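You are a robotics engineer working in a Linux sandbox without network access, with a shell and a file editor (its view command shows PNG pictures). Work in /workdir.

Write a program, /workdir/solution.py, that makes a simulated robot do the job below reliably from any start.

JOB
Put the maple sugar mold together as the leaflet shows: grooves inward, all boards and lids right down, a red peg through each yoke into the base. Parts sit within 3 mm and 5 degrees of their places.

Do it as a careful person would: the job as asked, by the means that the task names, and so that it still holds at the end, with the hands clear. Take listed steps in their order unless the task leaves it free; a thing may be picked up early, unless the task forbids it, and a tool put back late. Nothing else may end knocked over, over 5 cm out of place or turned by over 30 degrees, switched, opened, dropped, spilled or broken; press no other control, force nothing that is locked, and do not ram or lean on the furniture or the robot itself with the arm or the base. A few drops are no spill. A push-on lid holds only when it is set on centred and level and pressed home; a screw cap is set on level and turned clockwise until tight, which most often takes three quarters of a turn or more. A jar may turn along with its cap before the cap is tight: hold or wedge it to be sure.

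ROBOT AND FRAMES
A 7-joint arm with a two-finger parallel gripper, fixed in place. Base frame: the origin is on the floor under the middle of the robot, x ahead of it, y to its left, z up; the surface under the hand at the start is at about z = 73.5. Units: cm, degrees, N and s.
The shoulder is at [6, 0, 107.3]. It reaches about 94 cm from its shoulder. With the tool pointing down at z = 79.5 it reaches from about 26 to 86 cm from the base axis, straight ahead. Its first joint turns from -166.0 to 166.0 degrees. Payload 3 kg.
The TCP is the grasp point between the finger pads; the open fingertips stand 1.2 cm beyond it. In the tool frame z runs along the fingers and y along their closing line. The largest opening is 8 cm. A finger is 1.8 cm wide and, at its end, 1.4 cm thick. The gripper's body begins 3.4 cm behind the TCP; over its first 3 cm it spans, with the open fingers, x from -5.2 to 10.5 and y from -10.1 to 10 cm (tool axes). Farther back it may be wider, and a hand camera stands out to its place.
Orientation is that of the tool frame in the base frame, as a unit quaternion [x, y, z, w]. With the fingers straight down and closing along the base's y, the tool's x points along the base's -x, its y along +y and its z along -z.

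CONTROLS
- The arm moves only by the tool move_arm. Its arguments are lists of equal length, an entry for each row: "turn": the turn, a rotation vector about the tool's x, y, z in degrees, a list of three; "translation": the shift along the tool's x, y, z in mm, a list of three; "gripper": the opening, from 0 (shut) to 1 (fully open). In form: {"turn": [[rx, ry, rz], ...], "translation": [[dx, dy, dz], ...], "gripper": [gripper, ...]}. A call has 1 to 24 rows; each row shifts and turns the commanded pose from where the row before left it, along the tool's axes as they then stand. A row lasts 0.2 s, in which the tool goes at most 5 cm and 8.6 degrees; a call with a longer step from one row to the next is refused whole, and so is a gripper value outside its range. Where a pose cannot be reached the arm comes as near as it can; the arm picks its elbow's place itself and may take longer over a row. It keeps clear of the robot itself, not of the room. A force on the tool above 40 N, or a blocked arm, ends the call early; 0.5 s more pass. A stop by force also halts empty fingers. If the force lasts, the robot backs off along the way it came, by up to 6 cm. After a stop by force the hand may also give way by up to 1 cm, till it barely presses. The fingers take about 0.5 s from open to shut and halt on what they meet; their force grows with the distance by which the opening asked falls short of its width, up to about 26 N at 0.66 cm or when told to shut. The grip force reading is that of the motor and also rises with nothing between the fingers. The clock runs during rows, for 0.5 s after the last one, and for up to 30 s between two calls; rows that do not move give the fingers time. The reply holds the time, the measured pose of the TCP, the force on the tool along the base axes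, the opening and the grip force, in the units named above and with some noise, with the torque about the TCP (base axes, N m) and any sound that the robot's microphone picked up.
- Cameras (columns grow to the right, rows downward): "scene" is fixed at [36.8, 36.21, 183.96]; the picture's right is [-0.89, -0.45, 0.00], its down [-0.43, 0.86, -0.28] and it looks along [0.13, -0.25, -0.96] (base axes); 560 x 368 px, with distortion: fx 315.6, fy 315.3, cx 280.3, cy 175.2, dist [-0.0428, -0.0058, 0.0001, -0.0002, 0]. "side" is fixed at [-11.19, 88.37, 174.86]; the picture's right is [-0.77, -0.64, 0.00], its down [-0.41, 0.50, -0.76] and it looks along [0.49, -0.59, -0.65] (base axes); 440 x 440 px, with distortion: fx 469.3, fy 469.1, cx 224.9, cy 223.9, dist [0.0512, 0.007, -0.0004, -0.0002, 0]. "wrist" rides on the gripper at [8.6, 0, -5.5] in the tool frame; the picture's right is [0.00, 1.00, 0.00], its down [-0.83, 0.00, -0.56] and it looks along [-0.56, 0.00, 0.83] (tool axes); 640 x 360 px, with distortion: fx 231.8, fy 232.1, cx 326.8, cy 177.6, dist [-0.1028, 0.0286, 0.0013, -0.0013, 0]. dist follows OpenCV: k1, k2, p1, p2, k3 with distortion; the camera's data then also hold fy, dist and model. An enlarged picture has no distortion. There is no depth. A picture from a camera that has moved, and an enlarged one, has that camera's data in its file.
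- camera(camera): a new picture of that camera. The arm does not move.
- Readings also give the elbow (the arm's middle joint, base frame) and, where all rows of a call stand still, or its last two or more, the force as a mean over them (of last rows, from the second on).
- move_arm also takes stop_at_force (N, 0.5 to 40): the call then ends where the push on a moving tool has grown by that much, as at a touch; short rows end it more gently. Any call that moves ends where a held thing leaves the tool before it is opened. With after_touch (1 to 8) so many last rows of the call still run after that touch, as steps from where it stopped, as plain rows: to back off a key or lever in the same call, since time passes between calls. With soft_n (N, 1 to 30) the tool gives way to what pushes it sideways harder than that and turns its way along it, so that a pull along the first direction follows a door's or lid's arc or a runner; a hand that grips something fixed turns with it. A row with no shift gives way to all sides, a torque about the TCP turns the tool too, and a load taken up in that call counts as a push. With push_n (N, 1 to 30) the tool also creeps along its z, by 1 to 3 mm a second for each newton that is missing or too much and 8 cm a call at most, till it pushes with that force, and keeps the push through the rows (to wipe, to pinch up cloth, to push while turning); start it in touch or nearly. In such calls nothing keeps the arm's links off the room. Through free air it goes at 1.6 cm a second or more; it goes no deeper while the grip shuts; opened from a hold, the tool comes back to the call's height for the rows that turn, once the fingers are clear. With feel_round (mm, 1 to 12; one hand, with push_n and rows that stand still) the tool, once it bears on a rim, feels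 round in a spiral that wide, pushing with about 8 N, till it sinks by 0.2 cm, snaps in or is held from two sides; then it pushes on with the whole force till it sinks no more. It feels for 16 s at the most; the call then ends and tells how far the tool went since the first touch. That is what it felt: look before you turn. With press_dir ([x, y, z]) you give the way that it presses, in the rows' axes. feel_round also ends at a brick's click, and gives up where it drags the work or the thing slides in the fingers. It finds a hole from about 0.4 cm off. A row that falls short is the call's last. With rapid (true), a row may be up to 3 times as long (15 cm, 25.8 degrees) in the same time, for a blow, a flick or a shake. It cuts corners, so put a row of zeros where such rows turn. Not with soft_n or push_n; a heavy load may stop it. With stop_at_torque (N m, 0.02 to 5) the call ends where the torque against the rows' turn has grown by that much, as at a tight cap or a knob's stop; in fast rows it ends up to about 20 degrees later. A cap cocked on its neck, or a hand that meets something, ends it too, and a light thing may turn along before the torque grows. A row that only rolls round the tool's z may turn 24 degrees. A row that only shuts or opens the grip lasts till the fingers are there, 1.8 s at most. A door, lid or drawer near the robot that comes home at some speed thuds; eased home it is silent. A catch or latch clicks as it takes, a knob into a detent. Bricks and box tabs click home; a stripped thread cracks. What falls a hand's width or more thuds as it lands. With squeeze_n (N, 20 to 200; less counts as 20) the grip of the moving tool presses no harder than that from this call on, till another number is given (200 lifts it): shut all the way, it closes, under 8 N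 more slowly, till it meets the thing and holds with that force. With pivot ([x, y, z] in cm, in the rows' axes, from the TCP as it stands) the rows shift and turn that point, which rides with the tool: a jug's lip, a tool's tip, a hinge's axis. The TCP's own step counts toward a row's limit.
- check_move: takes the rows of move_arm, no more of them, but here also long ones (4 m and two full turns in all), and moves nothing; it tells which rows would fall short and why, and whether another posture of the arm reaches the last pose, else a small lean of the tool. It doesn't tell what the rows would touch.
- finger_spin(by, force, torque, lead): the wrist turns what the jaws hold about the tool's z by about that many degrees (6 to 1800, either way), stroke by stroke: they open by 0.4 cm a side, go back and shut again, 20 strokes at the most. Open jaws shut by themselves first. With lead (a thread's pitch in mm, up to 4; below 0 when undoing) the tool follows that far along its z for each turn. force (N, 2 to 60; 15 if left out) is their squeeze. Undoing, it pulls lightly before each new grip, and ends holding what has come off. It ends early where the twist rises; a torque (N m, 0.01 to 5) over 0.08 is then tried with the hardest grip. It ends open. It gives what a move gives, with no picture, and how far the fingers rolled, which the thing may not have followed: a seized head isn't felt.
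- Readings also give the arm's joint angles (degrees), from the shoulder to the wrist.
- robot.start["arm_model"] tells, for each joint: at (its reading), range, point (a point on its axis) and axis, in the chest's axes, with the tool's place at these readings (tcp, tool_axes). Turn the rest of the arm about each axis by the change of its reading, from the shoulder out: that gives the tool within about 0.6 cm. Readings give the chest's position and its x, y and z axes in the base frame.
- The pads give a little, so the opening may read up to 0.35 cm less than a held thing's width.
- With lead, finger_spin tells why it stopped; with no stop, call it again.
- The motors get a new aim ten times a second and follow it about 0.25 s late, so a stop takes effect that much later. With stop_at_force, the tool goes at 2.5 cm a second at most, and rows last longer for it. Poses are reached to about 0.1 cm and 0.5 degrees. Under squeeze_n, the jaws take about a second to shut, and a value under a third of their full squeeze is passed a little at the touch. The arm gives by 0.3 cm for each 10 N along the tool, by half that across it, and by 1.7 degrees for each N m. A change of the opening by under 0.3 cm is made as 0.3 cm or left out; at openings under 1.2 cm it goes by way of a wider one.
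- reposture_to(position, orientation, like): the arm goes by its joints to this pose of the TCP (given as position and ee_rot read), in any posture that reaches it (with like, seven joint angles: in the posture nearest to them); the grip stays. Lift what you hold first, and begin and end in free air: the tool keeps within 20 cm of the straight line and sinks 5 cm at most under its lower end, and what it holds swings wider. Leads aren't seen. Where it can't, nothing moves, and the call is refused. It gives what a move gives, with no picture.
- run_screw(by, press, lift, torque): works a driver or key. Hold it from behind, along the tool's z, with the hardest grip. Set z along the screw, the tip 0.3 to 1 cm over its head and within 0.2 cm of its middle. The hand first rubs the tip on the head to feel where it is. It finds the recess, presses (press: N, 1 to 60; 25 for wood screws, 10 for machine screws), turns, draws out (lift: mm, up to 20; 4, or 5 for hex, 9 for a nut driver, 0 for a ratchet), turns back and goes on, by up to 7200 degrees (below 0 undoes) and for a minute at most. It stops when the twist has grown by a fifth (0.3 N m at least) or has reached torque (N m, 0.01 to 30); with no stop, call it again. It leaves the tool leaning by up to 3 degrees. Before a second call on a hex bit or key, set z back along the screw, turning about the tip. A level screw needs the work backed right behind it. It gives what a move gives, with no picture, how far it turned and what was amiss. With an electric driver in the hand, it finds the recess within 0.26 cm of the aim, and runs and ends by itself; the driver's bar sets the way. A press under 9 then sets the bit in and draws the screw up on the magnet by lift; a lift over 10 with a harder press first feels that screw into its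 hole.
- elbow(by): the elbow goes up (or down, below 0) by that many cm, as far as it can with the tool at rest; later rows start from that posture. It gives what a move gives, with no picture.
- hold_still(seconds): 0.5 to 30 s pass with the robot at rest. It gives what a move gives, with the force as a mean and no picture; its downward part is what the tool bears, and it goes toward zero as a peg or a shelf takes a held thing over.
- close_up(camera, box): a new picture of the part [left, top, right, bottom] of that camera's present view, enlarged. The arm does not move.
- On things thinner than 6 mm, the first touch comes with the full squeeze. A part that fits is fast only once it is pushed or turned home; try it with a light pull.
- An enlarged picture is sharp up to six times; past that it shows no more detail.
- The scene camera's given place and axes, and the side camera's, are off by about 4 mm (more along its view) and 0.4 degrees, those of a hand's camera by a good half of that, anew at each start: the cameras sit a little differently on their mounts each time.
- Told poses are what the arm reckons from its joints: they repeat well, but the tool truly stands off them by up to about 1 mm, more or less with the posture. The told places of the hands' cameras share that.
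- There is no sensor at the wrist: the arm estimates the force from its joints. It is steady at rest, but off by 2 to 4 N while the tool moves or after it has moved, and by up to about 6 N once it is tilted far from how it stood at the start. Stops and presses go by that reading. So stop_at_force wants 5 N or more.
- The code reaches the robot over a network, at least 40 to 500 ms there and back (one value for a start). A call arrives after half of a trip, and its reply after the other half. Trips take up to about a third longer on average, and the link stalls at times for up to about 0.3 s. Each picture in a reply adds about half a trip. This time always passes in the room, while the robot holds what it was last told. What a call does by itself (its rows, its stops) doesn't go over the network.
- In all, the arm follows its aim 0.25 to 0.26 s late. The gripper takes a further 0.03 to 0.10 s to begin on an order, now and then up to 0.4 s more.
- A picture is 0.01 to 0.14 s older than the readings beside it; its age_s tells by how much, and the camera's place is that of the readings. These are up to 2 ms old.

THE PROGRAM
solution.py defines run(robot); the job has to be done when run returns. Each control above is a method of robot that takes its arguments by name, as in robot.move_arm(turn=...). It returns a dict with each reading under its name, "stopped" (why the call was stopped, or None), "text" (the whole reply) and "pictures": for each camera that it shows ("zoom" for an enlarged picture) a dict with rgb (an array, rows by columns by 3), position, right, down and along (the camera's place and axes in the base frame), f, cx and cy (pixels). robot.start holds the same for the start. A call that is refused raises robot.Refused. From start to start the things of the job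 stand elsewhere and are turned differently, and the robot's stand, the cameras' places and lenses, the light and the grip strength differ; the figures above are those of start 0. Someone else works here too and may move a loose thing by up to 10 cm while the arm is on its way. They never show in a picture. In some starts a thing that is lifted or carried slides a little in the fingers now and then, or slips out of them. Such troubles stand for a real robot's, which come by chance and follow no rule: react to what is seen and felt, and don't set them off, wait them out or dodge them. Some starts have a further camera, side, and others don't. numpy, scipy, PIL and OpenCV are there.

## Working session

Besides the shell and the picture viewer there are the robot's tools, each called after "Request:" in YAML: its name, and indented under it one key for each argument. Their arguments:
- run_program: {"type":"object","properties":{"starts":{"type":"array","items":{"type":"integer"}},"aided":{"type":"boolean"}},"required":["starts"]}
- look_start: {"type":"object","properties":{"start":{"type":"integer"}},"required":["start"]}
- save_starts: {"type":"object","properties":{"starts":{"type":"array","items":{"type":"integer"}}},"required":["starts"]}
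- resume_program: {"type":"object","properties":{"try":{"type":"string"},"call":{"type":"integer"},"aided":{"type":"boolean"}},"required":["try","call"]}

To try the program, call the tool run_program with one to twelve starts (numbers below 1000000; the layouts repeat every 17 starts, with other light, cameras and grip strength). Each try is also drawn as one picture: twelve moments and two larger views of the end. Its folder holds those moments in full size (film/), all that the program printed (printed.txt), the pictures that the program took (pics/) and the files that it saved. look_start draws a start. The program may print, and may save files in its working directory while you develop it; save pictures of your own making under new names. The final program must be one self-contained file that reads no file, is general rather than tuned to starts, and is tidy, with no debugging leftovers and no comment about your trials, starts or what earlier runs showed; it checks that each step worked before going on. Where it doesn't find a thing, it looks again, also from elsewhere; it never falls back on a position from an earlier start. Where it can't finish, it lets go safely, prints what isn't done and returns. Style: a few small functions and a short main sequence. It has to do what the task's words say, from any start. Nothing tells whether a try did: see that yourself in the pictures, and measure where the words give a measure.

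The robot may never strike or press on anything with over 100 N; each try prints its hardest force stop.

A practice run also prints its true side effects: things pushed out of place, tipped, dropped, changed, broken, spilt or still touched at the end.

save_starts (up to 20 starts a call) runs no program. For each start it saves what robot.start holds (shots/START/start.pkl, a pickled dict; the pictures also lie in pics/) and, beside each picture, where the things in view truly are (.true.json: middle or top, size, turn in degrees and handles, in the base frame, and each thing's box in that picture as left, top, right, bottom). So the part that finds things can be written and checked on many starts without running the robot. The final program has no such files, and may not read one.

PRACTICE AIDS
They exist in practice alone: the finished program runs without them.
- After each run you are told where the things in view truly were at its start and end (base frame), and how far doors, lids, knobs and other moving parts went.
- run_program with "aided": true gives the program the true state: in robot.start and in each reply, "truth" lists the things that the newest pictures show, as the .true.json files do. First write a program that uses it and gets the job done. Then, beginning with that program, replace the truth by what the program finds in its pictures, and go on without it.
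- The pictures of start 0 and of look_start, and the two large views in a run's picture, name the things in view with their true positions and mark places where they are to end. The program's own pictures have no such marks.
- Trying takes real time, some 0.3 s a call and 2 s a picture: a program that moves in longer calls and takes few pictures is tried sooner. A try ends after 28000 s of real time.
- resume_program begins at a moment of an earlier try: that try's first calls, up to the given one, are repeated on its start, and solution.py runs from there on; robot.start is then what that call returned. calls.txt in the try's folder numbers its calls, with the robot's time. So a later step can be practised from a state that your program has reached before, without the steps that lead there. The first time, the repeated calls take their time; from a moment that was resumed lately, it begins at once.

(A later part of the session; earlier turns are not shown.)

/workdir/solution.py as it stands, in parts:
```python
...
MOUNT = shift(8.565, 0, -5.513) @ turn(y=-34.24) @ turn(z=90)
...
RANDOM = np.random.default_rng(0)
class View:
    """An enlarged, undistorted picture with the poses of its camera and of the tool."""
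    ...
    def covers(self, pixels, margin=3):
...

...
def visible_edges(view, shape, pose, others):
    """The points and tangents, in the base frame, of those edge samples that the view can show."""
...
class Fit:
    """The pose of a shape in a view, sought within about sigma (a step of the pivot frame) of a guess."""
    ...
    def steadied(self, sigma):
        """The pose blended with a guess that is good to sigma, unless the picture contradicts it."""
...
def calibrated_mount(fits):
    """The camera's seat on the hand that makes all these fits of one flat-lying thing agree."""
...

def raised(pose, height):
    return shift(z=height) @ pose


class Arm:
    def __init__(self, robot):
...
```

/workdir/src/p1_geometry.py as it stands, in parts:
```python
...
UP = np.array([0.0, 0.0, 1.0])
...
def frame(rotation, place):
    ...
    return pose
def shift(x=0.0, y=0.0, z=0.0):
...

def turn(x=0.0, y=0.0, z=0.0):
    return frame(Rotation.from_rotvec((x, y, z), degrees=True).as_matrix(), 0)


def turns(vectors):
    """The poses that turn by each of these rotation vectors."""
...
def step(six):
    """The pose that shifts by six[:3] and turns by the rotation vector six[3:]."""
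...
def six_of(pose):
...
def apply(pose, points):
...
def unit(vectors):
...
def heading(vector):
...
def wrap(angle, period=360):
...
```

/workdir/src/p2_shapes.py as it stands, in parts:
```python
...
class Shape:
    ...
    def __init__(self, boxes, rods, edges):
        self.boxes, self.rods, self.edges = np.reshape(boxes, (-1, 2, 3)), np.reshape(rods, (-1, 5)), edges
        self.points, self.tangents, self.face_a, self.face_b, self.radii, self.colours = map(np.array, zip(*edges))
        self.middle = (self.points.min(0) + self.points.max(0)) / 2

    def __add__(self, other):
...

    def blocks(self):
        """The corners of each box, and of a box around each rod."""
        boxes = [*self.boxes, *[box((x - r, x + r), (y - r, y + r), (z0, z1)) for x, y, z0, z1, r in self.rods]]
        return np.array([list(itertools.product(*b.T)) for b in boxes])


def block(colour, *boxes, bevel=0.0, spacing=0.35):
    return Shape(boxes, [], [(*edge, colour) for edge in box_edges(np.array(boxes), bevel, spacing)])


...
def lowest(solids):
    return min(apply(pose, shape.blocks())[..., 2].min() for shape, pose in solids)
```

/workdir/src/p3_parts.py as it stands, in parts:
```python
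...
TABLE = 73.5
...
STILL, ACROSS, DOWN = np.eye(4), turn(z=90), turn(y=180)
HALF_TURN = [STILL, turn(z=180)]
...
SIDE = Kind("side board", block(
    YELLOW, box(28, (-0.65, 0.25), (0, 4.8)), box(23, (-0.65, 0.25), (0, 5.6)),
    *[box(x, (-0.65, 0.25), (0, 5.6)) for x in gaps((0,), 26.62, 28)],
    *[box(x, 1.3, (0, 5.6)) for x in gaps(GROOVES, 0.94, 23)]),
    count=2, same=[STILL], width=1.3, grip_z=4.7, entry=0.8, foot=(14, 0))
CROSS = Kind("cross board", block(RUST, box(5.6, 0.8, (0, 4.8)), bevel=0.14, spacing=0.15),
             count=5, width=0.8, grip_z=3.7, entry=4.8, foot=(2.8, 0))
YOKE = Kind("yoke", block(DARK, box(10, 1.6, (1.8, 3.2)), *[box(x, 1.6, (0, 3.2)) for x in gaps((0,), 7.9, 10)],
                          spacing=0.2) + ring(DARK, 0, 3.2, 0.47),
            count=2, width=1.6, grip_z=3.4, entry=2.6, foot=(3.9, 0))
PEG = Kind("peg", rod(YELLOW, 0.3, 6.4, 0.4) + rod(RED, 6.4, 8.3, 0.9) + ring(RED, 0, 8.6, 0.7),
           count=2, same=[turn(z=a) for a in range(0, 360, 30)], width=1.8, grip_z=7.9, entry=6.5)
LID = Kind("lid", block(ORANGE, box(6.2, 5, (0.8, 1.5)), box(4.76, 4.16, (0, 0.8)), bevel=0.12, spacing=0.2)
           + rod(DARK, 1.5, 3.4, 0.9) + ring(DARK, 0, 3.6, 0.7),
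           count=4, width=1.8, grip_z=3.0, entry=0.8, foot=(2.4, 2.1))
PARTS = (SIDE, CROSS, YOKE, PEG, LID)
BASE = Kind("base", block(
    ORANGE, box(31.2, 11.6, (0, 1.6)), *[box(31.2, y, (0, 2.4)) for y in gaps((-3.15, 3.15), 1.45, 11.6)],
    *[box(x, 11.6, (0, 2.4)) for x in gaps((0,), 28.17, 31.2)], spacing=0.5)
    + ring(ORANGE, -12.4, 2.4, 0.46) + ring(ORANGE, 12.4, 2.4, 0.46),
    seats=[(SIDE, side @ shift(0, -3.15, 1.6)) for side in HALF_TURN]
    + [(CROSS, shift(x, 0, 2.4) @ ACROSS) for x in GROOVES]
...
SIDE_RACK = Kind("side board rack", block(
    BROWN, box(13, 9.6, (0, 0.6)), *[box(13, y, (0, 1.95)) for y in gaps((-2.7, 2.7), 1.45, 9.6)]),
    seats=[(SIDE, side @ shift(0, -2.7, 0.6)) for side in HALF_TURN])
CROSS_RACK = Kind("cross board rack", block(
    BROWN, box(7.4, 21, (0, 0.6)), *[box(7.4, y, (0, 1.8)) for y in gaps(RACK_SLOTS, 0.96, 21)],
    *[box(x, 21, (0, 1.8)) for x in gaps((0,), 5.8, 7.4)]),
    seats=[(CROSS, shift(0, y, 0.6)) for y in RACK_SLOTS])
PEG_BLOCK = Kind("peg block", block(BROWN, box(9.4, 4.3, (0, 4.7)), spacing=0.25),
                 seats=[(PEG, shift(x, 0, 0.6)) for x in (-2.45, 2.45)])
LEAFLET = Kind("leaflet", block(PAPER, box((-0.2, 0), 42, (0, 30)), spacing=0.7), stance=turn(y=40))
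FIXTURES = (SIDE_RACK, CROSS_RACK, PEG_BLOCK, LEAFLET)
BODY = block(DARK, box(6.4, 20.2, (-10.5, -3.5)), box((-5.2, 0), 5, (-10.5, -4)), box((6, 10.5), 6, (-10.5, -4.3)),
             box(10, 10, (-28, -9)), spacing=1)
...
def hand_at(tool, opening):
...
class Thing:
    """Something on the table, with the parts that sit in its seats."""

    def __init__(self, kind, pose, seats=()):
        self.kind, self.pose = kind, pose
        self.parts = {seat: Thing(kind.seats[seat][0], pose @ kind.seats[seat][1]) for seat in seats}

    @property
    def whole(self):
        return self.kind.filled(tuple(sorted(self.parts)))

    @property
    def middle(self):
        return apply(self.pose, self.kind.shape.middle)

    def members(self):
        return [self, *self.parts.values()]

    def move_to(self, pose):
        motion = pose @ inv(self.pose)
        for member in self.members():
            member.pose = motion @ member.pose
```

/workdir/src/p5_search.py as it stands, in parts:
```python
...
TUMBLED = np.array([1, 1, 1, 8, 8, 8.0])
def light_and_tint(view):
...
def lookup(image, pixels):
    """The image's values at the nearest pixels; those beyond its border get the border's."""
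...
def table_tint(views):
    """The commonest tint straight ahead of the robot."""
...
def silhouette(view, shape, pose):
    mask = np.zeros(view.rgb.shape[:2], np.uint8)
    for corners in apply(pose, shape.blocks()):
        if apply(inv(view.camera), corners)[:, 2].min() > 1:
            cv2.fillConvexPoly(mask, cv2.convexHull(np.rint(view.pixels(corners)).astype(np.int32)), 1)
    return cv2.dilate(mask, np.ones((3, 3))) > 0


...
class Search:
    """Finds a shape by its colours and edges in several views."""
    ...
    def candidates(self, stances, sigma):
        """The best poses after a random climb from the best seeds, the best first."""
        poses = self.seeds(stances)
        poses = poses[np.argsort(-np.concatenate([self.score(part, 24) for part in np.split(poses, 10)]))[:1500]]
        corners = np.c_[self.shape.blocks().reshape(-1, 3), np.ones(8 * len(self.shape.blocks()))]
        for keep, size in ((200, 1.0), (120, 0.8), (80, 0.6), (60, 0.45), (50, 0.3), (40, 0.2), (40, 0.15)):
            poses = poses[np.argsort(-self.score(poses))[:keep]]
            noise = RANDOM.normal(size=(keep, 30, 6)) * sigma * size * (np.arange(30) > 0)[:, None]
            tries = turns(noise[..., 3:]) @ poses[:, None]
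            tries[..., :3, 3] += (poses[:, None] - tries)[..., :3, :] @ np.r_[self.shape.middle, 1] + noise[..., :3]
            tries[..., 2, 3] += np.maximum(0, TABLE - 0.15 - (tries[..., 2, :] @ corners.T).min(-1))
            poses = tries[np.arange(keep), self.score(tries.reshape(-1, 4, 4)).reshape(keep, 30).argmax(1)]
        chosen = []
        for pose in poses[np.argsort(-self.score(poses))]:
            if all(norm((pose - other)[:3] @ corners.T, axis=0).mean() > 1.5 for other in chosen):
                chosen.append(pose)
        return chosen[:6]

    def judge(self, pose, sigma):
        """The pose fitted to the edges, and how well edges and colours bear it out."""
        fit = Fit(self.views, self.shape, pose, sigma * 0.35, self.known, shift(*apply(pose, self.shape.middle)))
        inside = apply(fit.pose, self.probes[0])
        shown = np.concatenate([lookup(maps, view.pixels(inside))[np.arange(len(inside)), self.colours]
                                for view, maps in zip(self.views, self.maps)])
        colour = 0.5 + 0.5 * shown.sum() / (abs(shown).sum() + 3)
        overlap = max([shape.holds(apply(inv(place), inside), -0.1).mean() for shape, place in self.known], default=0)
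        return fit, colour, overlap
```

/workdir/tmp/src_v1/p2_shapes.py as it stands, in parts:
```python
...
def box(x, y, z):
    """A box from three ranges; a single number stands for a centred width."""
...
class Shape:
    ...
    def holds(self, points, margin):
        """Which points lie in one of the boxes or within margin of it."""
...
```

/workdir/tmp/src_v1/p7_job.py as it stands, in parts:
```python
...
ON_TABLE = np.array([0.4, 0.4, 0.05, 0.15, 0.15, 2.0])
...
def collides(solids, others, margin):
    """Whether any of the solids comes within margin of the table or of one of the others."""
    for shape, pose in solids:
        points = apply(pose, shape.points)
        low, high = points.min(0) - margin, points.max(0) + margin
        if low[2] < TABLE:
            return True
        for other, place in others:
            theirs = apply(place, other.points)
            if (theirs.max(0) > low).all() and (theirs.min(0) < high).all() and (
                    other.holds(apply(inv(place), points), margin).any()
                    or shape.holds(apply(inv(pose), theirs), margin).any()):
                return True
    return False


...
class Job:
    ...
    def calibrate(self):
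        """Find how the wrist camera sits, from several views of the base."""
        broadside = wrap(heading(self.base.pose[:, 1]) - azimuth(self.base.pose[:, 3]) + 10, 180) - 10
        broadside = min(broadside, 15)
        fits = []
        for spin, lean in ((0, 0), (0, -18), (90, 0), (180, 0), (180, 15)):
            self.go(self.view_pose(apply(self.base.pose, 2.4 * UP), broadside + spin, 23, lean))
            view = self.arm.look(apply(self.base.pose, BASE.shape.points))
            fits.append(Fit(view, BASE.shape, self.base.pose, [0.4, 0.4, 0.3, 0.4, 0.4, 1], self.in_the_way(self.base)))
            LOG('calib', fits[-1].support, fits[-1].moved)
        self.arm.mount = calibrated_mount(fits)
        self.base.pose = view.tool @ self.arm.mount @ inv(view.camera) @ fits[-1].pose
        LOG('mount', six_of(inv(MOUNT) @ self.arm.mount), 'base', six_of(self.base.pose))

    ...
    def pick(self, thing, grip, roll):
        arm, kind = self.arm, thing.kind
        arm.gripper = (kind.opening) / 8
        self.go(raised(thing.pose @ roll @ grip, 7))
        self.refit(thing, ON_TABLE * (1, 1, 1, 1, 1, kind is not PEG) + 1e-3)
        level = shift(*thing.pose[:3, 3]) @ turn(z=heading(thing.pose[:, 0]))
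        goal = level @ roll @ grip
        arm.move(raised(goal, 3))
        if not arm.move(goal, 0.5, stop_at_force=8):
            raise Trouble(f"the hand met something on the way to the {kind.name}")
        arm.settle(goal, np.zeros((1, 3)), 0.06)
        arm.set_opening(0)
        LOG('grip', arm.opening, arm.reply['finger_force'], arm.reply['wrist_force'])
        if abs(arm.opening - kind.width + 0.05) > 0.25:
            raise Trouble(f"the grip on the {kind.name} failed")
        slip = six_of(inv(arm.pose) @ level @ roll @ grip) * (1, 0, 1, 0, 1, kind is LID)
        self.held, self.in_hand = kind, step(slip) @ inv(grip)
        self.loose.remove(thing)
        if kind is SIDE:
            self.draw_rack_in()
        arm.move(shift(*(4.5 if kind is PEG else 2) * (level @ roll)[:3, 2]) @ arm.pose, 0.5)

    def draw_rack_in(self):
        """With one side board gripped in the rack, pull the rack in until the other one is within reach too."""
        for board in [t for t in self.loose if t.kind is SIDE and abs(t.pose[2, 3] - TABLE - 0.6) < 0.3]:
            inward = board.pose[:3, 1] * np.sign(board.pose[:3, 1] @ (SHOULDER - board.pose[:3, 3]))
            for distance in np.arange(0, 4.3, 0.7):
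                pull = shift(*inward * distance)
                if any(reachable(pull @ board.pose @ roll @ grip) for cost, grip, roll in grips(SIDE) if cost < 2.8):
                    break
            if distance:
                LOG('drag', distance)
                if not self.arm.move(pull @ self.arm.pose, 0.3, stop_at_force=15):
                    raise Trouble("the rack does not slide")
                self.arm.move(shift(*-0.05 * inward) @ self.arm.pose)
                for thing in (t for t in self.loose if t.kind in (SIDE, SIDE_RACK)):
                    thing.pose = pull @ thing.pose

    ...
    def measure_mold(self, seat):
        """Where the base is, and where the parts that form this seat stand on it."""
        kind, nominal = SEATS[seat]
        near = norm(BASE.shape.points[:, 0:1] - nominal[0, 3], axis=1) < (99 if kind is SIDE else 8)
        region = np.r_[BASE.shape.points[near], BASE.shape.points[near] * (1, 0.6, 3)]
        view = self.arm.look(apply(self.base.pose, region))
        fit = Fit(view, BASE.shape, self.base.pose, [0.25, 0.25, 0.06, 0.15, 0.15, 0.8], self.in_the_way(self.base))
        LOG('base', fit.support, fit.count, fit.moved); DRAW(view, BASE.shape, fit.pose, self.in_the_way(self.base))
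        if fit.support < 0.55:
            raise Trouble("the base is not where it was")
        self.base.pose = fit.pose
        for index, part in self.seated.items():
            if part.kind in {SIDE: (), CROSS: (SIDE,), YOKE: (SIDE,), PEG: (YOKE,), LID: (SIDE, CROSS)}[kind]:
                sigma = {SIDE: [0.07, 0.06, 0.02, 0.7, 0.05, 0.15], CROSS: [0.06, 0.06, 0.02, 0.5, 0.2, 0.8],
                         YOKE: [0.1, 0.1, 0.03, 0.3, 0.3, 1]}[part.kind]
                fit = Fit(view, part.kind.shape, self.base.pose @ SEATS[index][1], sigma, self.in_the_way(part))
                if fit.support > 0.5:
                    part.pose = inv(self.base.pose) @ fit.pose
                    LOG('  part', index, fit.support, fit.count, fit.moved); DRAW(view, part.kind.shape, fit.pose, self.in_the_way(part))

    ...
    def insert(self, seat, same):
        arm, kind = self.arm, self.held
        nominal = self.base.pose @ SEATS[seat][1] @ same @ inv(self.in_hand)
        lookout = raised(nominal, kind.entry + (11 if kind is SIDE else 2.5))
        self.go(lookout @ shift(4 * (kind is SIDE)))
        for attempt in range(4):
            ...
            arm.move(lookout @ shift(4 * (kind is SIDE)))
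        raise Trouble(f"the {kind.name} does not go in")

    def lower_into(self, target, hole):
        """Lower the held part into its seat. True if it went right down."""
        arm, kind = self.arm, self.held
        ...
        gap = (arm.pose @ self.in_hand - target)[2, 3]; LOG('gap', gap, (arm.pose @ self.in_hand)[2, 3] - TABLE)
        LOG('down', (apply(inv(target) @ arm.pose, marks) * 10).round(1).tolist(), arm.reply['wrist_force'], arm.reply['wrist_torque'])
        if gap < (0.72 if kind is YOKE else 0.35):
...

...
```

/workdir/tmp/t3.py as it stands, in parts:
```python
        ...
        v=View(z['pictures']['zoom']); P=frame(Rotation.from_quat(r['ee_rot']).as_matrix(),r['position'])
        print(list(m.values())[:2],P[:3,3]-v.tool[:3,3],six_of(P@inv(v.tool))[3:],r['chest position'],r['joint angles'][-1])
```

```bash
cd /workdir && python3 - <<'E'
import re
p='src/p3_parts.py'; s=open(p).read()
s=s.replace("stance=turn(y=40))","stance=shift(z=0.55) @ turn(y=30))")
s=s.replace('''    @property
    def middle(self):
        return apply(self.pose, self.kind.shape.middle)
''','''    @property
    def middle(self):
        return apply(self.pose, self.kind.shape.middle)

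    @property
    def corners(self):
        return apply(self.pose, self.kind.shape.corners)

    @property
    def upright(self):
        return self.pose[2, 2] > 0.99
''')
open(p,'w').write(s)
p='src/p2_shapes.py'; s=open(p).read()
s=s.replace('''        self.middle = (self.points.min(0) + self.points.max(0)) / 2
''','''        hulls = [*self.boxes, *[box((x - r, x + r), (y - r, y + r), (z0, z1)) for x, y, z0, z1, r in self.rods]]
        self.corners = np.reshape([list(itertools.product(*hull.T)) for hull in hulls], (-1, 3))
        self.middle = (self.points.min(0) + self.points.max(0)) / 2
''')
a=s.index("\n    def blocks(self):"); b=s.index("\n\ndef block(")
s=s[:a]+s[b:]
s=s.replace('''        points = apply(pose, shape.points)
        low, high = points.min(0) - margin - 1, points.max(0) + margin + 1
        for other, place in others:
            theirs = apply(place, other.points)
            if (theirs.max(0) > low).all() and (theirs.min(0) < high).all() and (
                    other.holds(apply(inv(place), points), margin).any()
                    or shape.holds(apply(inv(pose), theirs), margin).any()):
                return True
''','''        mine = apply(pose, shape.corners)
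        low, high = mine.min(0) - margin, mine.max(0) + margin
        for other, place in others:
            theirs = apply(place, other.corners)
            if (theirs.max(0) > low).all() and (theirs.min(0) < high).all() and (
                    other.holds(apply(inv(place) @ pose, shape.points), margin).any()
                    or shape.holds(apply(inv(pose) @ place, other.points), margin).any()):
                return True
''')
s=s.replace("apply(pose, shape.blocks())[..., 2].min() for shape, pose in solids)","apply(pose, shape.corners)[:, 2].min() for shape, pose in solids)")
s=s.rstrip('\n')+'''


def apart(shape, a, b):
    """How far a corner of the shape goes at most between two poses."""
    return norm(apply(a, shape.corners) - apply(b, shape.corners), axis=1).max()

'''
open(p,'w').write(s)
p='src/p5_search.py'; s=open(p).read()
s=s.replace("for corners in apply(pose, shape.blocks()):","for corners in apply(pose, shape.corners).reshape(-1, 8, 3):")
s=s.replace("corners = np.c_[self.shape.blocks().reshape(-1, 3), np.ones(8 * len(self.shape.blocks()))]","corners = np.c_[self.shape.corners, np.ones(len(self.shape.corners))]")
s=s.replace("if all(norm((pose - other)[:3] @ corners.T, axis=0).mean() > 1.5 for other in chosen):","if all(apart(self.shape, pose, other) > 2 for other in chosen):")
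a=s.index("    def judge(")
s=s[:a]+'''    def judge(self, pose, sigma):
        """How well edges and colours bear this pose out, from 0 to 1, and the pose fitted to the edges."""
        fit = Fit(self.views, self.shape, pose, sigma * 0.35, self.known, shift(*apply(pose, self.shape.middle)))
        inside = apply(fit.pose, self.probes[0])
        shown = np.concatenate([lookup(maps, view.pixels(inside))[np.arange(len(inside)), self.colours]
                                for view, maps in zip(self.views, self.maps)])
        colour = 0.5 + 0.5 * shown.sum() / (abs(shown).sum() + 3)
        taken = any(shape.holds(apply(inv(place), inside), -0.1).mean() > 0.1 for shape, place in self.known)
        return 0 if taken else fit.support * colour, fit.pose

    def ranked(self, poses, sigma):
        return sorted((self.judge(pose, sigma) for pose in poses), key=lambda verdict: -verdict[0])

'''
open(p,'w').write(s)
p='src/p1_geometry.py'; s=open(p).read()
s=s.replace('''def turn(x=0.0''','''def raised(pose, height):
    return shift(z=height) @ pose


def turn(x=0.0''')
open(p,'w').write(s)
E
cat > src/p6_arm.py <<'E'

# ---------------------------------------------------------------- the arm

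SHOULDER = np.array([6.0, 0.0, 107.3])
TRAVEL_LEVEL = TABLE + 11.5


class Trouble(Exception):
    """A step did not work; what follows has to look afresh."""


def azimuth(place):
    return heading(place[:3] - SHOULDER)


def posture(tool):
    """The hand's spin, sideways lean and inward lean, counted from the arm's direction."""
    tool = turn(z=-azimuth(tool[:, 3])) @ tool
    axis = np.cross(tool[:3, 2], UP)
    lean = unit(axis) * np.degrees(np.arctan2(norm(axis), -tool[2, 2]))
    return wrap(heading(-(turn(*-lean) @ tool)[:, 0]) - 45) + 45, lean[0], lean[1]


def posed(place, spin, sideways, inward):
    return shift(*place) @ turn(z=azimuth(place)) @ turn(sideways, inward) @ turn(z=spin) @ DOWN


def reachable(tool):
    spin, sideways, inward = posture(tool)
    wrist = apply(tool, (0, 0, -20.7)) - SHOULDER
    stretch = np.hypot(wrist @ tool[:3, 2], norm(np.cross(wrist, tool[:3, 2])) - 8.8)
    return 30 < stretch < 71.3 and abs(spin - 45) + 0.8 * abs(sideways) < 147 and inward > -48 and tool[2, 2] < -0.25


def strain(tool):
    """How awkward a pose is for the arm."""
    spin, sideways, inward = posture(tool)
    return ((spin - 45) / 240) ** 2 + (sideways ** 2 + inward ** 2) / 28 ** 2


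def backed(tool, distance):
    """The tool drawn back and up, square to the line on which the fingers close."""
    return tool @ shift(*distance * unit(tool[2, :3] * (2, 0, 2) - UP))


def route(start, goal, level):
    """Three lists of poses: up to level, across without winding the wrist past its stop, and down to goal."""
    ends = [np.r_[pose[:3, 3], posture(pose)] for pose in (start, goal)]
    corners = [ends[0], *[np.r_[end[:2], max(end[2], level), end[3:]] for end in ends], ends[1]]
    for a, b in zip(corners, corners[1:]):
        swing = abs(b[3] - a[3]) + abs(azimuth(b) - azimuth(a)) + norm(b[4:] - a[4:])
        shares = np.linspace(0, 1, int(np.ceil(max(norm(b[:3] - a[:3]) / 3, swing / 7) * 1.2)) + 1)[1:]
        yield [posed(at[:3], *at[3:]) for at in a + np.outer(shares + np.sin(np.pi * shares / 2) ** 2, b - a) / 2]


class Arm:
    """The robot's arm; load is the part in its fingers, with a pose in the tool frame."""

    def __init__(self, robot):
        self.robot, self.mount, self.skew, self.gripper, self.load = robot, MOUNT, STILL, 1.0, None
        self.read(robot.start)

    def read(self, reply):
        self.stopped, self.opening = reply["stopped"], reply["grip_width"]
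        self.told = frame(Rotation.from_quat(reply["ee_rot"]).as_matrix(), reply["position"]); self.reply = reply

    @property
    def pose(self):
        return self.told @ self.skew

    def solids(self, tool):
        return hand_at(tool, self.opening) + ([(self.load.kind.shape, tool @ self.load.pose)] if self.load else [])

    def follow(self, poses, rest=0, **options):
        """Go through these poses, a row each. True if nothing stopped the arm."""
        rows = [six_of(inv(a) @ b) for a, b in zip([self.pose, *poses], poses)] + [np.zeros(6)] * rest
        for first in range(0, len(rows), 24):
            part = np.array(rows[first:first + 24])
            self.read(self.robot.move_arm(turn=part[:, 3:].tolist(), translation=(10 * part[:, :3]).tolist(),
                                          gripper=[self.gripper] * len(part), **options))
            if self.stopped: LOG('STOP', self.stopped[:46], self.reply["wrist_force"], self.reply['position'], self.reply['clock'])
            if self.load and self.opening < 0.3:
                name, self.load = self.load.kind.name, None
                raise Trouble(f"the {name} fell out of the fingers")
            if self.stopped:
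                return False
        return True

    def move(self, goal, stride=2.0, **options):
        """A straight move with rows of at most stride."""
        way = six_of(inv(self.pose) @ goal)
        count = int(max(norm(way[:3]) / stride, norm(way[3:]) / min(7, 4 * stride))) + 1
        return self.follow([self.pose @ step(way * (i + 1) / count) for i in range(count)], **options)

    def travel(self, goal, obstacles):
        """Go to goal, crossing over high enough for the hand and its load to clear everything."""
        for level in np.arange(TRAVEL_LEVEL, TRAVEL_LEVEL + 40, 1.5):
            up, across, down = route(self.pose, goal, level)
            swept = [solid for tool in up[-1:] + across for solid in self.solids(tool)]
            if not swept or lowest(swept) > TRAVEL_LEVEL and not collides(swept, obstacles, 0.8):
                break
        if not self.follow(up + across + down, rest=1):
            raise Trouble("the arm was stopped on its way")
        miss = six_of(inv(self.pose) @ goal)
        if norm(miss[:3]) > 1.5 or norm(miss[3:]) > 6:
            LOG('miss', miss, posture(goal), self.reply['joint angles'])
            raise Trouble("the arm fell short")

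    def settle(self, goal, marks, tolerance):
        """Nudge the sticking joints until the marks (points in the tool frame) lie under or over their goals."""
        for _ in range(9):
            errors = apply(goal, marks) - apply(self.pose, marks)
            if norm(errors[:, :2], axis=1).max() < tolerance and abs(errors[:, 2].mean()) < 0.1:
                break
            twist = six_of(goal @ inv(self.pose))[3:]
            twist = np.where(abs(twist) > 0.17, twist, 0)
            middle = apply(self.pose, marks.mean(0))
            gain = 1.0 if norm(errors.mean(0)) > 0.15 else 0.6
            self.move(shift(*middle + gain * errors.mean(0)) @ turn(*gain * twist) @ shift(*-middle) @ self.pose)
        LOG('settle', _, (errors[:, :2] * 10).round(1).tolist())

    def set_opening(self, opening):
        self.gripper = float(np.clip(opening / 8, 0, 1))
        self.follow([], rest=3)

    def look(self, points=None):
        """A picture from the wrist, enlarged around these points."""
        self.read(self.robot.hold_still(seconds=0.5))
        low, high = np.array([0, 0]), np.array([640, 360])
        if points is not None:
            seen = apply(inv(self.pose @ self.mount), points)
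            pixels = np.clip((327, 178) + 232 * seen[:, :2] / np.maximum(seen[:, 2:], 0.1), low, high)
            half = np.array([16, 9]) * np.clip(max((np.ptp(pixels, axis=0) / 2 + 10) / (16, 9)), 5, 20)
            middle = np.clip((pixels.min(0) + pixels.max(0)) / 2, low + half, high - half)
            low, high = middle - half, middle + half
        reply = self.robot.close_up(camera="wrist", box=[int(v) for v in (*low, *high)])
        view = View(reply["pictures"]["zoom"], self.mount)
        view.hand, self.skew = self.solids(view.tool), frame((inv(self.told) @ view.tool)[:3, :3], 0)
        return view

E
git init -q . 2>/dev/null; mv src/p7_job.py tmp/p7_old.py
cat > src/p7_scene.py <<'E'

# ---------------------------------------------------------------- what stands where

LOOSE = np.array([0.35, 0.35, 0.05, 0.1, 0.1, 2.0])
SEATED = np.array([0.2, 0.2, 0.2, 1.2, 1.2, 1.2])
FACES_UP = (STILL, turn(x=180), turn(y=90), turn(y=-90), turn(x=90), turn(x=-90))


def resting(shape, rotation):
    """The shape's pose with this rotation, its middle over the origin and its lowest corner at zero."""
    pose = rotation @ shift(*-shape.middle)
    return raised(pose, -lowest([(shape, pose)]))


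def tumbles(shape):
    """Stances of a fallen part: on each face or tilted any way, on the table or on top of something."""
    tilts = turns(RANDOM.normal(size=(600, 3)) * np.repeat([2, 8, 40], 200)[:, None])
    heights = np.maximum(0, RANDOM.uniform(-7, 7, 600))
    return [raised(resting(shape, tilt @ FACES_UP[i % 6]), heights[i]) for i, tilt in enumerate(tilts)]


def flipped(shape, pose):
    """The pose and its half turns about each of the shape's axes."""
    return [pose @ shift(*shape.middle) @ turn(*axis) @ shift(*-shape.middle) for axis in 180 * np.eye(4, 3)]


def squared(kind, pose):
    """A measured pose, made level where it nearly is, and upright where that is all the same to the part."""
    if kind is CROSS:
        pose = max(flipped(kind.shape, pose), key=lambda p: round(p[2, 2], 3))
    if kind is PEG and pose[2, 2] < 0.99:
        return pose @ turn(z=heading(pose[2]))
    face = max(FACES_UP, key=lambda f: f[2, :3] @ pose[2, :3])
    level = turn(z=heading((pose @ inv(face))[:, 0])) @ face
    level = shift(*apply(pose, kind.shape.middle) - apply(level, kind.shape.middle)) @ level
    if apart(kind.shape, level, pose) > 0.25:
        return pose
    gap = lowest([(kind.shape, level)]) - TABLE
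    return raised(level, -gap) if gap < 0.25 else level


class Scene:
    """The things that are known to be on the table, and those that have yet to be found."""

    def __init__(self):
        self.base = Thing(BASE, STILL)
        self.things, self.absent = [], [self.base, *[Thing(k, STILL, range(len(k.seats))) for k in FIXTURES]]
        self.views, self.tint = [], None

    def members(self):
        return [member for thing in self.things for member in thing.members()]

    def solids(self, *but):
        return [(member.kind.shape, member.pose) for member in self.members() if member not in but]

    def spare(self, kind):
        return [m for m in self.members() if m.kind is kind and m not in self.base.members()]

    def lacks(self, kind, load):
        return sum(thing.kind is kind for thing in self.members() + [load] * bool(load)) < kind.count

    def open_seats(self):
        """The empty seats of the leaflet's first step that is not complete."""
        empty = [seat for seat in range(len(BASE.seats)) if seat not in self.base.parts]
        return [seat for seat in empty if BASE.seats[seat][0] is BASE.seats[empty[0]][0]]

    def remove(self, part):
        self.things = [thing for thing in self.things if thing is not part]
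        for thing in self.things:
            thing.parts = {seat: other for seat, other in thing.parts.items() if other is not part}

    def confirm(self, thing, views, sigma):
        """Fit a thing, with what it holds, near where it was. True if it is there."""
        fit = Fit(views, thing.whole, thing.pose, sigma, self.solids(*thing.members()), shift(*thing.middle))
        LOG('confirm', thing.kind.name, fit.support, fit.count, fit.moved); len(views) == 1 and DRAW(views[0], thing.whole, fit.pose, self.solids(*thing.members()))
        if fit.support > 0.5:
            thing.move_to(fit.pose)
        return fit.support > 0.5

    def find(self, thing):
        """Search for a thing that stands on the table. True if it is found."""
        search = Search(self.views, self.tint, thing.whole, self.solids())
        merit, pose = search.ranked(search.candidates([thing.kind.stance], ON_TABLE), ON_TABLE)[0]
        LOG('find', thing.kind.name, list(thing.parts), merit, six_of(pose))
        if merit > 0.4:
            thing.move_to(pose)
            self.things.append(thing)
        return merit > 0.4

    def check_rack(self, rack, load):
        """Which of the rack's seats hold a part."""
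        for seat, (kind, nominal) in enumerate(rack.kind.seats):
            if seat in rack.parts or self.lacks(kind, load):
                part = rack.parts.pop(seat, None) or Thing(kind, rack.pose @ nominal)
                if self.confirm(part, self.views, SEATED * (1, 1, 0.3, 1, 1, 1)):
                    rack.parts[seat] = part

    def update(self, views, load):
        """Bring everything up to date with new views of the whole table."""
        self.views, self.tint = views, table_tint(views)
        for thing in list(self.things):
            if not self.confirm(thing, views, LOOSE):
                self.remove(thing)
                self.absent += [thing] * (thing.kind not in PARTS)
        self.absent = [thing for thing in self.absent if not self.find(thing)
                       and not (thing.parts and thing is not self.base and self.find(Thing(thing.kind, STILL)))]
        for rack in self.things:
            if rack is not self.base:
                self.check_rack(rack, load)
        for kind in (YOKE, LID):
            while self.lacks(kind, load) and self.find(Thing(kind, STILL)):
                pass
        SNAP('survey', self, views)

    def sits_right(self, seat, views):
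        """Whether the part in this seat of the base is right down, as far as the views show it."""
        part, nominal = self.base.parts[seat], self.base.pose @ BASE.seats[seat][1]
        fit = Fit(views, part.kind.shape, nominal, SEATED, self.solids(part), nominal @ shift(*part.kind.shape.middle))
        LOG('sits', seat, fit.support, fit.count, fit.moved, apart(part.kind.shape, fit.pose, nominal)); DRAW(views[0], part.kind.shape, fit.pose, self.solids(part))
        return fit.count < 25 * len(views) or fit.support > 0.45 and apart(part.kind.shape, fit.pose, nominal) < 0.55

    def fallen(self, kind, views, hints):
        """The likeliest poses of a part that may lie any way, each with its merit, the best first."""
        search = Search(views, self.tint, kind.shape, self.solids())
        ranked = search.ranked(search.candidates(tumbles(kind.shape), TUMBLED) + hints, TUMBLED)
        return search.ranked(flipped(kind.shape, ranked[0][1]) + [pose for _, pose in ranked[1:]], TUMBLED / 2)

    def adopt(self, kind, pose):
        """Add a part that was found again: to the mold if it sits in a seat, else as a loose one."""
        for seat, (wanted, nominal) in enumerate(BASE.seats):
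            if wanted is kind and seat not in self.base.parts and any(
                    apart(kind.shape, squared(kind, pose) @ same, self.base.pose @ nominal) < 0.5 for same in kind.same):
                self.base.parts[seat] = Thing(kind, self.base.pose @ nominal)
                return
        self.things.append(Thing(kind, squared(kind, pose)))

    def room(self):
        """For each square cm amid the things, how far around it the table is bare."""
        grid = np.mgrid[0:105, -95:95, TABLE:TABLE + 0.5].transpose(1, 2, 3, 0)[:, :, 0]
        bare = np.any([view.covers(view.pixels(grid))
                       & (abs(lookup(light_and_tint(view)[1], view.pixels(grid)) - self.tint) < 0.07)
                       for view in self.views], 0)
        cells = np.concatenate([thing.corners[:, 1::-1] + (95, 0) for thing in self.things]).astype(np.int32)
        amid = cv2.fillConvexPoly(np.zeros(bare.shape, np.uint8), cv2.convexHull(cells), 1)
        return grid, ndimage.distance_transform_edt(bare & ndimage.binary_dilation(amid, iterations=2))

E
cat > src/p8_job.py <<'E'

# ---------------------------------------------------------------- choosing grips

# Pairs of faces by which a part can be turned over: the axis across them, their distance and a point between them.
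PINCHES = {
    SIDE: [(2, 5.6, (x, -0.1, 2.8)) for x in (0, 2.6, -2.6, 7.8, -7.8)]
    + [(1, 1.3, (x, 0, z)) for x in (0, 7.8, -7.8) for z in (0.9, 4.7)],
    CROSS: [(0, 5.6, (0, 0, z)) for z in (0.7, 2.4, 4.1)] + [(2, 4.8, (x, 0, 2.4)) for x in (-2.1, 0, 2.1)]
    + [(1, 0.8, (x, 0, z)) for x in (-2, 0, 2) for z in (0.8, 2.4, 4)],
    YOKE: [(2, 1.4, (x, 0, 2.5)) for x in (0, 2.2, -2.2)] + [(2, 3.2, (x, 0, 1.6)) for x in (-4.4, 4.4)]
    + [(1, 1.6, (x, 0, 2.5)) for x in (0, 2, -2, 4.2, -4.2)],
    PEG: [(1, 1.8, (0, 0, 7.5)), (1, 0.8, (0, 0, 4))],
    LID: [(0, 6.2, (0, y, 1.15)) for y in (-1.8, 0, 1.8)] + [(1, 5, (x, 0, 1.15)) for x in (-2.4, 0, 2.4)]
    + [(axis, 1.8, (0, 0, 3)) for axis in (0, 1)]}


@functools.cache
def grips(kind):
    """Ways to hold a part for setting it in, cheapest first.

    Each is a cost, the tool's pose in the part's frame, and the roll that the fingers give the part as they close.
    """
    offsets = {SIDE: (0, 2.6, 5.2, 7.8, 10.4), YOKE: (0, 2, 3.5)}.get(kind, (0,))
    rolls = {SIDE: (0, 3, 6), YOKE: (0, 5, 10)}.get(kind, (0,))
    leans = (0, 8, 15, 22, 30, 38) + (45, 52, 60) * (kind is PEG)
    offsets, rolls, leans = (sorted({*values, *(-v for v in values)}) for values in (offsets, rolls, leans))
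    found = []
    for x, spin, lean in itertools.product(offsets, range(0, 360, 30 if kind in (LID, PEG) else 180), leans):
        grip = shift(x, 0, kind.grip_z + 0.01 * abs(lean) * (kind in (YOKE, LID))) @ turn(z=spin) @ DOWN @ turn(y=lean)
        if not collides([(BODY, grip)], [(kind.shape, STILL)], 0.1):
            found += [(abs(x) / 5 + (roll / 8) ** 2 + (lean / 20) ** 2 + 0.3 * (spin % 90 > 0), grip, turn(x=roll))
                      for roll in rolls]
    return sorted(found, key=lambda option: option[0])


@functools.cache
def turning_grips(kind):
    """Ways to hold a part for turning it over: the width held and the tool's pose in the part's frame."""
    axes = (turn(z=-90), STILL, turn(x=90))
    found = [(width, shift(*point) @ axes[axis] @ half @ turn(y=angle) @ shift(z=-depth))
             for axis, width, point in PINCHES[kind] for half in HALF_TURN
             for angle in np.arange(0, 360, 7.5) for depth in (0, 0.7)]
    return [(width, grip) for width, grip in found
            if not collides(hand_at(grip, width + 0.6), [(kind.shape, STILL)], 0.2)]


def stances(kind):
    """The ways a part can rest on the table, each with the number of turns that it is then away from upright."""
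    turns_left = {PEG: (None, None, 1, 1), CROSS: (0, 0, 1, 1, 2, 2)}.get(kind, (0, None, 1, 1, 2, 2))
    return [(left, resting(kind.shape, face)) for left, face in zip(turns_left, FACES_UP) if left is not None]


def off_table(tool, opening):
    """The tool, raised as far as its fingertips need to clear the table."""
    return raised(tool, np.clip(TABLE + 0.12 - lowest(hand_at(tool, opening)[1:]), 0, 1.25))


def has_room(tool, opening, others, margin):
    hand = hand_at(tool, opening)
    return lowest(hand[:1]) > TABLE + 0.6 and lowest(hand) > TABLE + 0.1 and not collides(hand, others, margin)


def opening_for(tool, width, others):
    """How wide the fingers can be opened to take a part with the tool here; 0 if they cannot get at it."""
    for opening in np.minimum(width + np.array([2.4, 1.3]), 8) if reachable(tool) else ():
        taking = off_table(tool, opening)
        if has_room(taking, opening, others, 0.3) and has_room(backed(taking, 6), opening, others, 0.3):
            return opening
    return 0


def ways_in(scene, kind, grip, seats, others):
    """Cost, seat and turn of each way to set in a part that is held with this grip."""
    for seat, same in itertools.product(seats, kind.same):
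        tool = scene.base.pose @ BASE.seats[seat][1] @ same @ grip
        if reachable(tool) and has_room(raised(tool, 0.8), kind.width + 1, others, 0.2):
            yield strain(tool) + 1e-3 * RANDOM.random(), seat, same


def best_pick(scene, parts, seats):
    """The part, grip, roll, width and opening that get one of these parts into a seat at the least cost."""
    kind, least, best = BASE.seats[seats[0]][0], np.inf, None
    for (cost, grip, roll), part in itertools.product(grips(kind), parts):
        if cost > least:
            break
        tool, others = part.pose @ roll @ grip, scene.solids(part)
        cost += strain(tool)
        if cost < least and (opening := opening_for(tool, kind.width, others)):
            held = inv(part.pose @ roll) @ off_table(tool, opening)
            cost += min((way[0] for way in ways_in(scene, kind, held, seats, others)), default=np.inf)
            if cost < least:
                least, best = cost, (part, grip, roll, kind.width, opening)
    return best


def free_poses(scene, part, stance, grip, width):
    """Poses on the bare table in which the part can be set down with this grip, the best first."""
    grid, room = scene.room()
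    appeal = np.minimum(room, 9) - abs(norm(grid[..., :2], axis=-1) - 60) / 8
    peaks = (appeal == ndimage.maximum_filter(appeal, 5)) & (room > 2.5)
    others = scene.solids(part)
    for place in grid[peaks][np.argsort(-appeal[peaks])][:12]:
        poses = [shift(*place) @ turn(z=yaw) @ stance for yaw in range(0, 360, 20)]
        for pose in sorted(poses, key=lambda p: strain(p @ grip) - posture(p @ grip)[2] / -90 * 0 + abs(posture(p @ grip)[2]) / 60):
            footprint = apply(pose, part.kind.shape.corners)[:, :2] - grid[0, 0, :2]
            if lookup(room, footprint[:, ::-1]).min() > 1.2 and opening_for(pose @ grip, width, others) \
                    and not collides([(part.kind.shape, pose)], others, 1.5):
                yield pose


def best_turn(scene, parts, seats):
    """The arguments of a pick, and the pose to set the part down in, that bring a part nearer to upright."""
    options = []
    for part in parts:
        for width, grip in turning_grips(part.kind):
            if (part.pose @ grip)[2, 2] < -0.3:
                tool = off_table(part.pose @ grip, width + 1.3)
                held = inv(part.pose) @ tool
                cost = strain(tool) + RANDOM.random() * 0.3 + abs(held[0, 3]) / 5 + (tool[2, 1] / 0.3) ** 2
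                options += [(cost + 10 * left + (np.degrees(np.arccos(-(stance @ held)[2, 2])) / 28) ** 2,
                             left, part, grip, width, held, stance) for left, stance in stances(part.kind)
                            if (stance @ held)[2, 2] < -0.3 and abs((stance @ held)[2, 1]) < 0.1
                            and has_room(raised(stance, TABLE) @ held, width + 1.3, [], 0)]
    for _, left, part, grip, width, held, stance in sorted(options, key=lambda option: option[0]):
        if opening := opening_for(part.pose @ grip, width, scene.solids(part)):
            for pose in itertools.islice(free_poses(scene, part, stance, held, width), 1):
                return (part, grip, STILL, width, opening), pose
    return None


# ---------------------------------------------------------------- the job

class Job:
    def __init__(self, robot):
        self.arm, self.scene, self.surveys = Arm(robot), Scene(), 0

    def go(self, goal):
        self.arm.travel(goal, self.scene.solids())

    def look_at(self, points, spin, lean=0):
        """A close view of these points, with the hand at this spin and leaning outward as far as it must."""
        place = (points.min(0) + points.max(0)) / 2
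        for distance, outward in itertools.product((23, 30, 37), (0, 15, 30, 45)):
            tool = posed(place, spin, 0, -outward) @ turn(y=lean) @ shift(*distance * np.array([0.3, 0, -0.95]) - MOUNT[:3, 3])
            solids = self.arm.solids(tool)
            if reachable(tool) and lowest(solids) > TABLE + 3 and not collides(solids, self.scene.solids(), 2):
                self.go(tool)
                return [self.arm.look(points)]
        return []

    def look_at_mold(self, *spins_and_leans):
        base = self.scene.base
        broadside = min(wrap(heading(base.pose[:, 1]) - azimuth(base.middle) + 80, 180) - 80, 0)
        corners = apply(base.pose, base.whole.corners)
        return [view for spin, lean in spins_and_leans for view in self.look_at(corners, broadside + spin, lean)]

    def survey(self):
        """Views of the whole table, from other places each time."""
        swing, radius = ((0, 58), (-10, 52), (10, 62))[self.surveys % 3]
        self.surveys += 1
        if not self.arm.load:
            self.arm.gripper = 1.0
        views = []
        for angle in (-55, -25, 5, 35)[::1 if azimuth(self.arm.pose[:, 3]) < -10 else -1]:
            self.go(posed(apply(turn(z=angle + swing), (radius, 0, 4.7)) + SHOULDER, 0, 0, 18))
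            views.append(self.arm.look())
        return views

    def calibrate(self):
        """Find how the wrist camera sits, from several views of the base."""
        base = self.scene.base
        fits = [Fit([view], BASE.shape, base.pose, [0.4, 0.4, 0.3, 0.4, 0.4, 1], self.scene.solids(base))
                for view in self.look_at_mold((0, 0), (0, -18), (90, 0), (180, 0), (180, 15))]
        for f in fits: LOG('calib', f.support, f.moved)
        if len(fits) < 4 or any(fit.support < 0.5 or norm(fit.moved[:3]) > 1 for fit in fits):
            raise Trouble("the base is not where it was")
        self.arm.mount = calibrated_mount(fits)
        LOG('mount', six_of(inv(MOUNT) @ self.arm.mount))

    def inspect(self):
        """Look at the mold from both sides; a part that does not sit right counts as lost."""
        scene, views = self.scene, self.look_at_mold((0, 10), (180, 10))
        SNAP('inspect', scene, views)
        if not scene.confirm(scene.base, views, LOOSE):
            raise Trouble("the base is not where it was")
        for seat in sorted(scene.base.parts, reverse=True):
            if not scene.sits_right(seat, views):
                del scene.base.parts[seat]

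    def seek(self, kind):
        """Find a lost part: check its likeliest places from close by. True if it is found."""
        scene, checked = self.scene, []
        seats = [scene.base.pose @ BASE.seats[seat][1] for seat in scene.open_seats()]
        for m, pose in scene.fallen(kind, scene.views, seats):
            place = apply(pose, kind.shape.middle)
            if len(checked) < 3 and all(norm(place - other) > 4 for other in checked):
                checked.append(place)
                around = np.r_[apply(pose, kind.shape.corners), place + 6 * np.eye(3), place - 6 * np.eye(3)]
                views = [view for spin in (0, 90, 180) for view in self.look_at(around, spin)]
                merit, pose = scene.fallen(kind, views, [pose])[0] if views else (0, None)
                LOG('seek', kind.name, m, place, merit, six_of(pose)); SNAP('seek', scene, views, kind); [DRAW(v, kind.shape, pose, scene.solids()) for v in views]
                if merit > 0.4:
                    scene.adopt(kind, pose)
                    return True
        return False

    def take_stock(self):
        """Find out afresh where everything is and what is done."""
        arm, scene, views = self.arm, self.scene, self.survey()
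        scene.update(views, arm.load)
        if scene.base not in scene.things:
            raise Trouble("the base is not in sight")
        if arm.mount is MOUNT:
            self.calibrate()
            for view in views:
                view.camera = view.tool @ arm.mount
            scene.update(views, arm.load)
        if scene.base.parts:
            self.inspect()
        while scene.open_seats() and not arm.load:
            kind = BASE.seats[scene.open_seats()[0]][0]
            if not scene.lacks(kind, None) or not self.seek(kind):
                break

    def pick(self, part, grip, roll, width, opening):
        arm, scene, kind = self.arm, self.scene, part.kind
        LOG('=== pick', kind.name, six_of(part.pose), 'grip', six_of(grip @ DOWN), six_of(roll)[3], width, opening, np.array(posture(part.pose @ roll @ grip)), arm.reply['clock'])
        arm.gripper = opening / 8
        self.go(backed(off_table(part.pose @ roll @ grip, opening), 7))
        sigma = LOOSE * (1, 1, 1, 1, 1, kind is not PEG) + 1e-3 if part.upright else SEATED * 1.5
        if not scene.confirm(part, [arm.look(part.corners)], sigma):
            raise Trouble(f"the {kind.name} is not where it was")
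        aim = squared(kind, part.pose) @ roll if kind not in (CROSS, PEG) or part.upright else part.pose
        goal = off_table(aim @ grip, opening)
        arm.move(backed(goal, 3))
        if arm.move(goal, 0.5, stop_at_force=8):
            arm.settle(goal, np.zeros((1, 3)), 0.06)
        elif norm((arm.pose - goal)[:3, 3]) > 0.5:
            raise Trouble(f"the hand met something on its way to the {kind.name}")
        arm.set_opening(0)
        LOG('grip', arm.opening, arm.reply['finger_force'], arm.reply['wrist_force'])
        if abs(arm.opening - width + 0.05) > 0.25:
            arm.set_opening(opening)
            raise Trouble(f"the grip on the {kind.name} failed")
        slip = six_of(inv(arm.pose) @ aim @ grip) * (1, 0, 1, 0, 1, kind is LID and part.upright)
        arm.load = Thing(kind, step(slip) @ inv(grip))
        rack = next((thing for thing in scene.things if part in thing.parts.values()), None)
        scene.remove(part)
        if rack and rack.kind is SIDE_RACK:
            self.draw_in(rack)
        way = (aim[:3, 2] if part.upright else UP) * (4.5 if kind is PEG else 2)
        arm.move(shift(*way) @ arm.pose, 0.5)
        INJECT(self)

    def draw_in(self, rack):
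        """With one side board gripped in the rack, pull the rack in until the other one is within reach too."""
        for board in rack.parts.values():
            inward = board.pose[:3, 1] * np.sign(board.pose[:3, 1] @ (SHOULDER - board.middle))
            for distance in np.arange(0, 4.3, 0.7):
                pull = shift(*inward * distance)
                if any(reachable(pull @ board.pose @ roll @ grip) for cost, grip, roll in grips(SIDE) if cost < 2.2):
                    break
            if distance:
                LOG('drag', distance)
                if not self.arm.move(pull @ self.arm.pose, 0.3, stop_at_force=15):
                    raise Trouble("the rack does not slide")
                self.arm.move(shift(*-0.05 * inward) @ self.arm.pose)
                rack.move_to(pull @ rack.pose)

    def measure_hold(self):
        """Find where the part sits in the fingers. True if it is seen there."""
        load = self.arm.load
        view = self.arm.look(apply(self.arm.pose, load.corners))
        view.hand, twist = view.hand[:-1], 3 if load.kind is LID else 0.3
        for wide in (1, 3):
            sigma = [0.3 * wide, 0.03, 0.45 * wide, 0.4, 3 * wide, twist]
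            fit = Fit([view], load.kind.shape, view.tool @ load.pose, sigma, pivot=view.tool)
            LOG('hold', fit.support, fit.count, fit.moved, self.arm.opening); DRAW(view, load.kind.shape, fit.pose, [])
            if fit.support > 0.5:
                load.pose = inv(view.tool) @ fit.steadied([0.05, 0.03, 0.04, 0.3, 0.3, 0.15 + twist / 6])
                return True
        return False

    def let_go(self, spread):
        """Open the fingers, draw back, and give the part where it now is."""
        arm, part = self.arm, self.arm.load
        arm.load, part.pose = None, arm.pose @ part.pose
        arm.set_opening(arm.opening + spread)
        arm.move(backed(arm.pose, 6), 1)
        return part

    def set_down(self, pose):
        """Stand or lay the held part on the table in this pose."""
        arm = self.arm
        LOG('=== set down', six_of(pose), np.array(posture(pose @ inv(arm.load.pose))))
        self.go(raised(pose, 5) @ inv(arm.load.pose))
        self.measure_hold()
        arm.settle(raised(pose, 1.5) @ inv(arm.load.pose), apply(arm.load.pose, arm.load.kind.shape.corners[[0, 7]]), 0.15)
        arm.move(raised(arm.pose, -1.9), 0.2, stop_at_force=6)
        LOG('down', six_of(inv(pose) @ arm.pose @ arm.load.pose), arm.reply['wrist_force'], arm.reply['joint angles'])
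        part = self.let_go(1.6)
        self.scene.things.append(Thing(part.kind, pose))

    def put_aside(self):
        """Set the held part down somewhere, as near to upright as it goes."""
        load = self.arm.load
        for _, stance in stances(load.kind):
            for pose in free_poses(self.scene, load, stance, inv(load.pose), self.arm.opening):
                return self.set_down(pose)

    def measure_mold(self, kind):
        """Find where the base is, and how the parts that form the seat for this kind stand on it."""
        scene, base = self.scene, self.scene.base
        view = self.arm.look(apply(base.pose, base.whole.corners))
        if not scene.confirm(base, [view], [0.25, 0.25, 0.06, 0.15, 0.15, 0.8]):
            raise Trouble("the base is not where it was")
        plays = {SIDE: [0.07, 0.06, 0.02, 0.7, 0.05, 0.15], CROSS: [0.06, 0.06, 0.02, 0.5, 0.2, 0.8],
                 YOKE: [0.1, 0.1, 0.03, 0.3, 0.3, 1]}
        for seat, part in base.parts.items():
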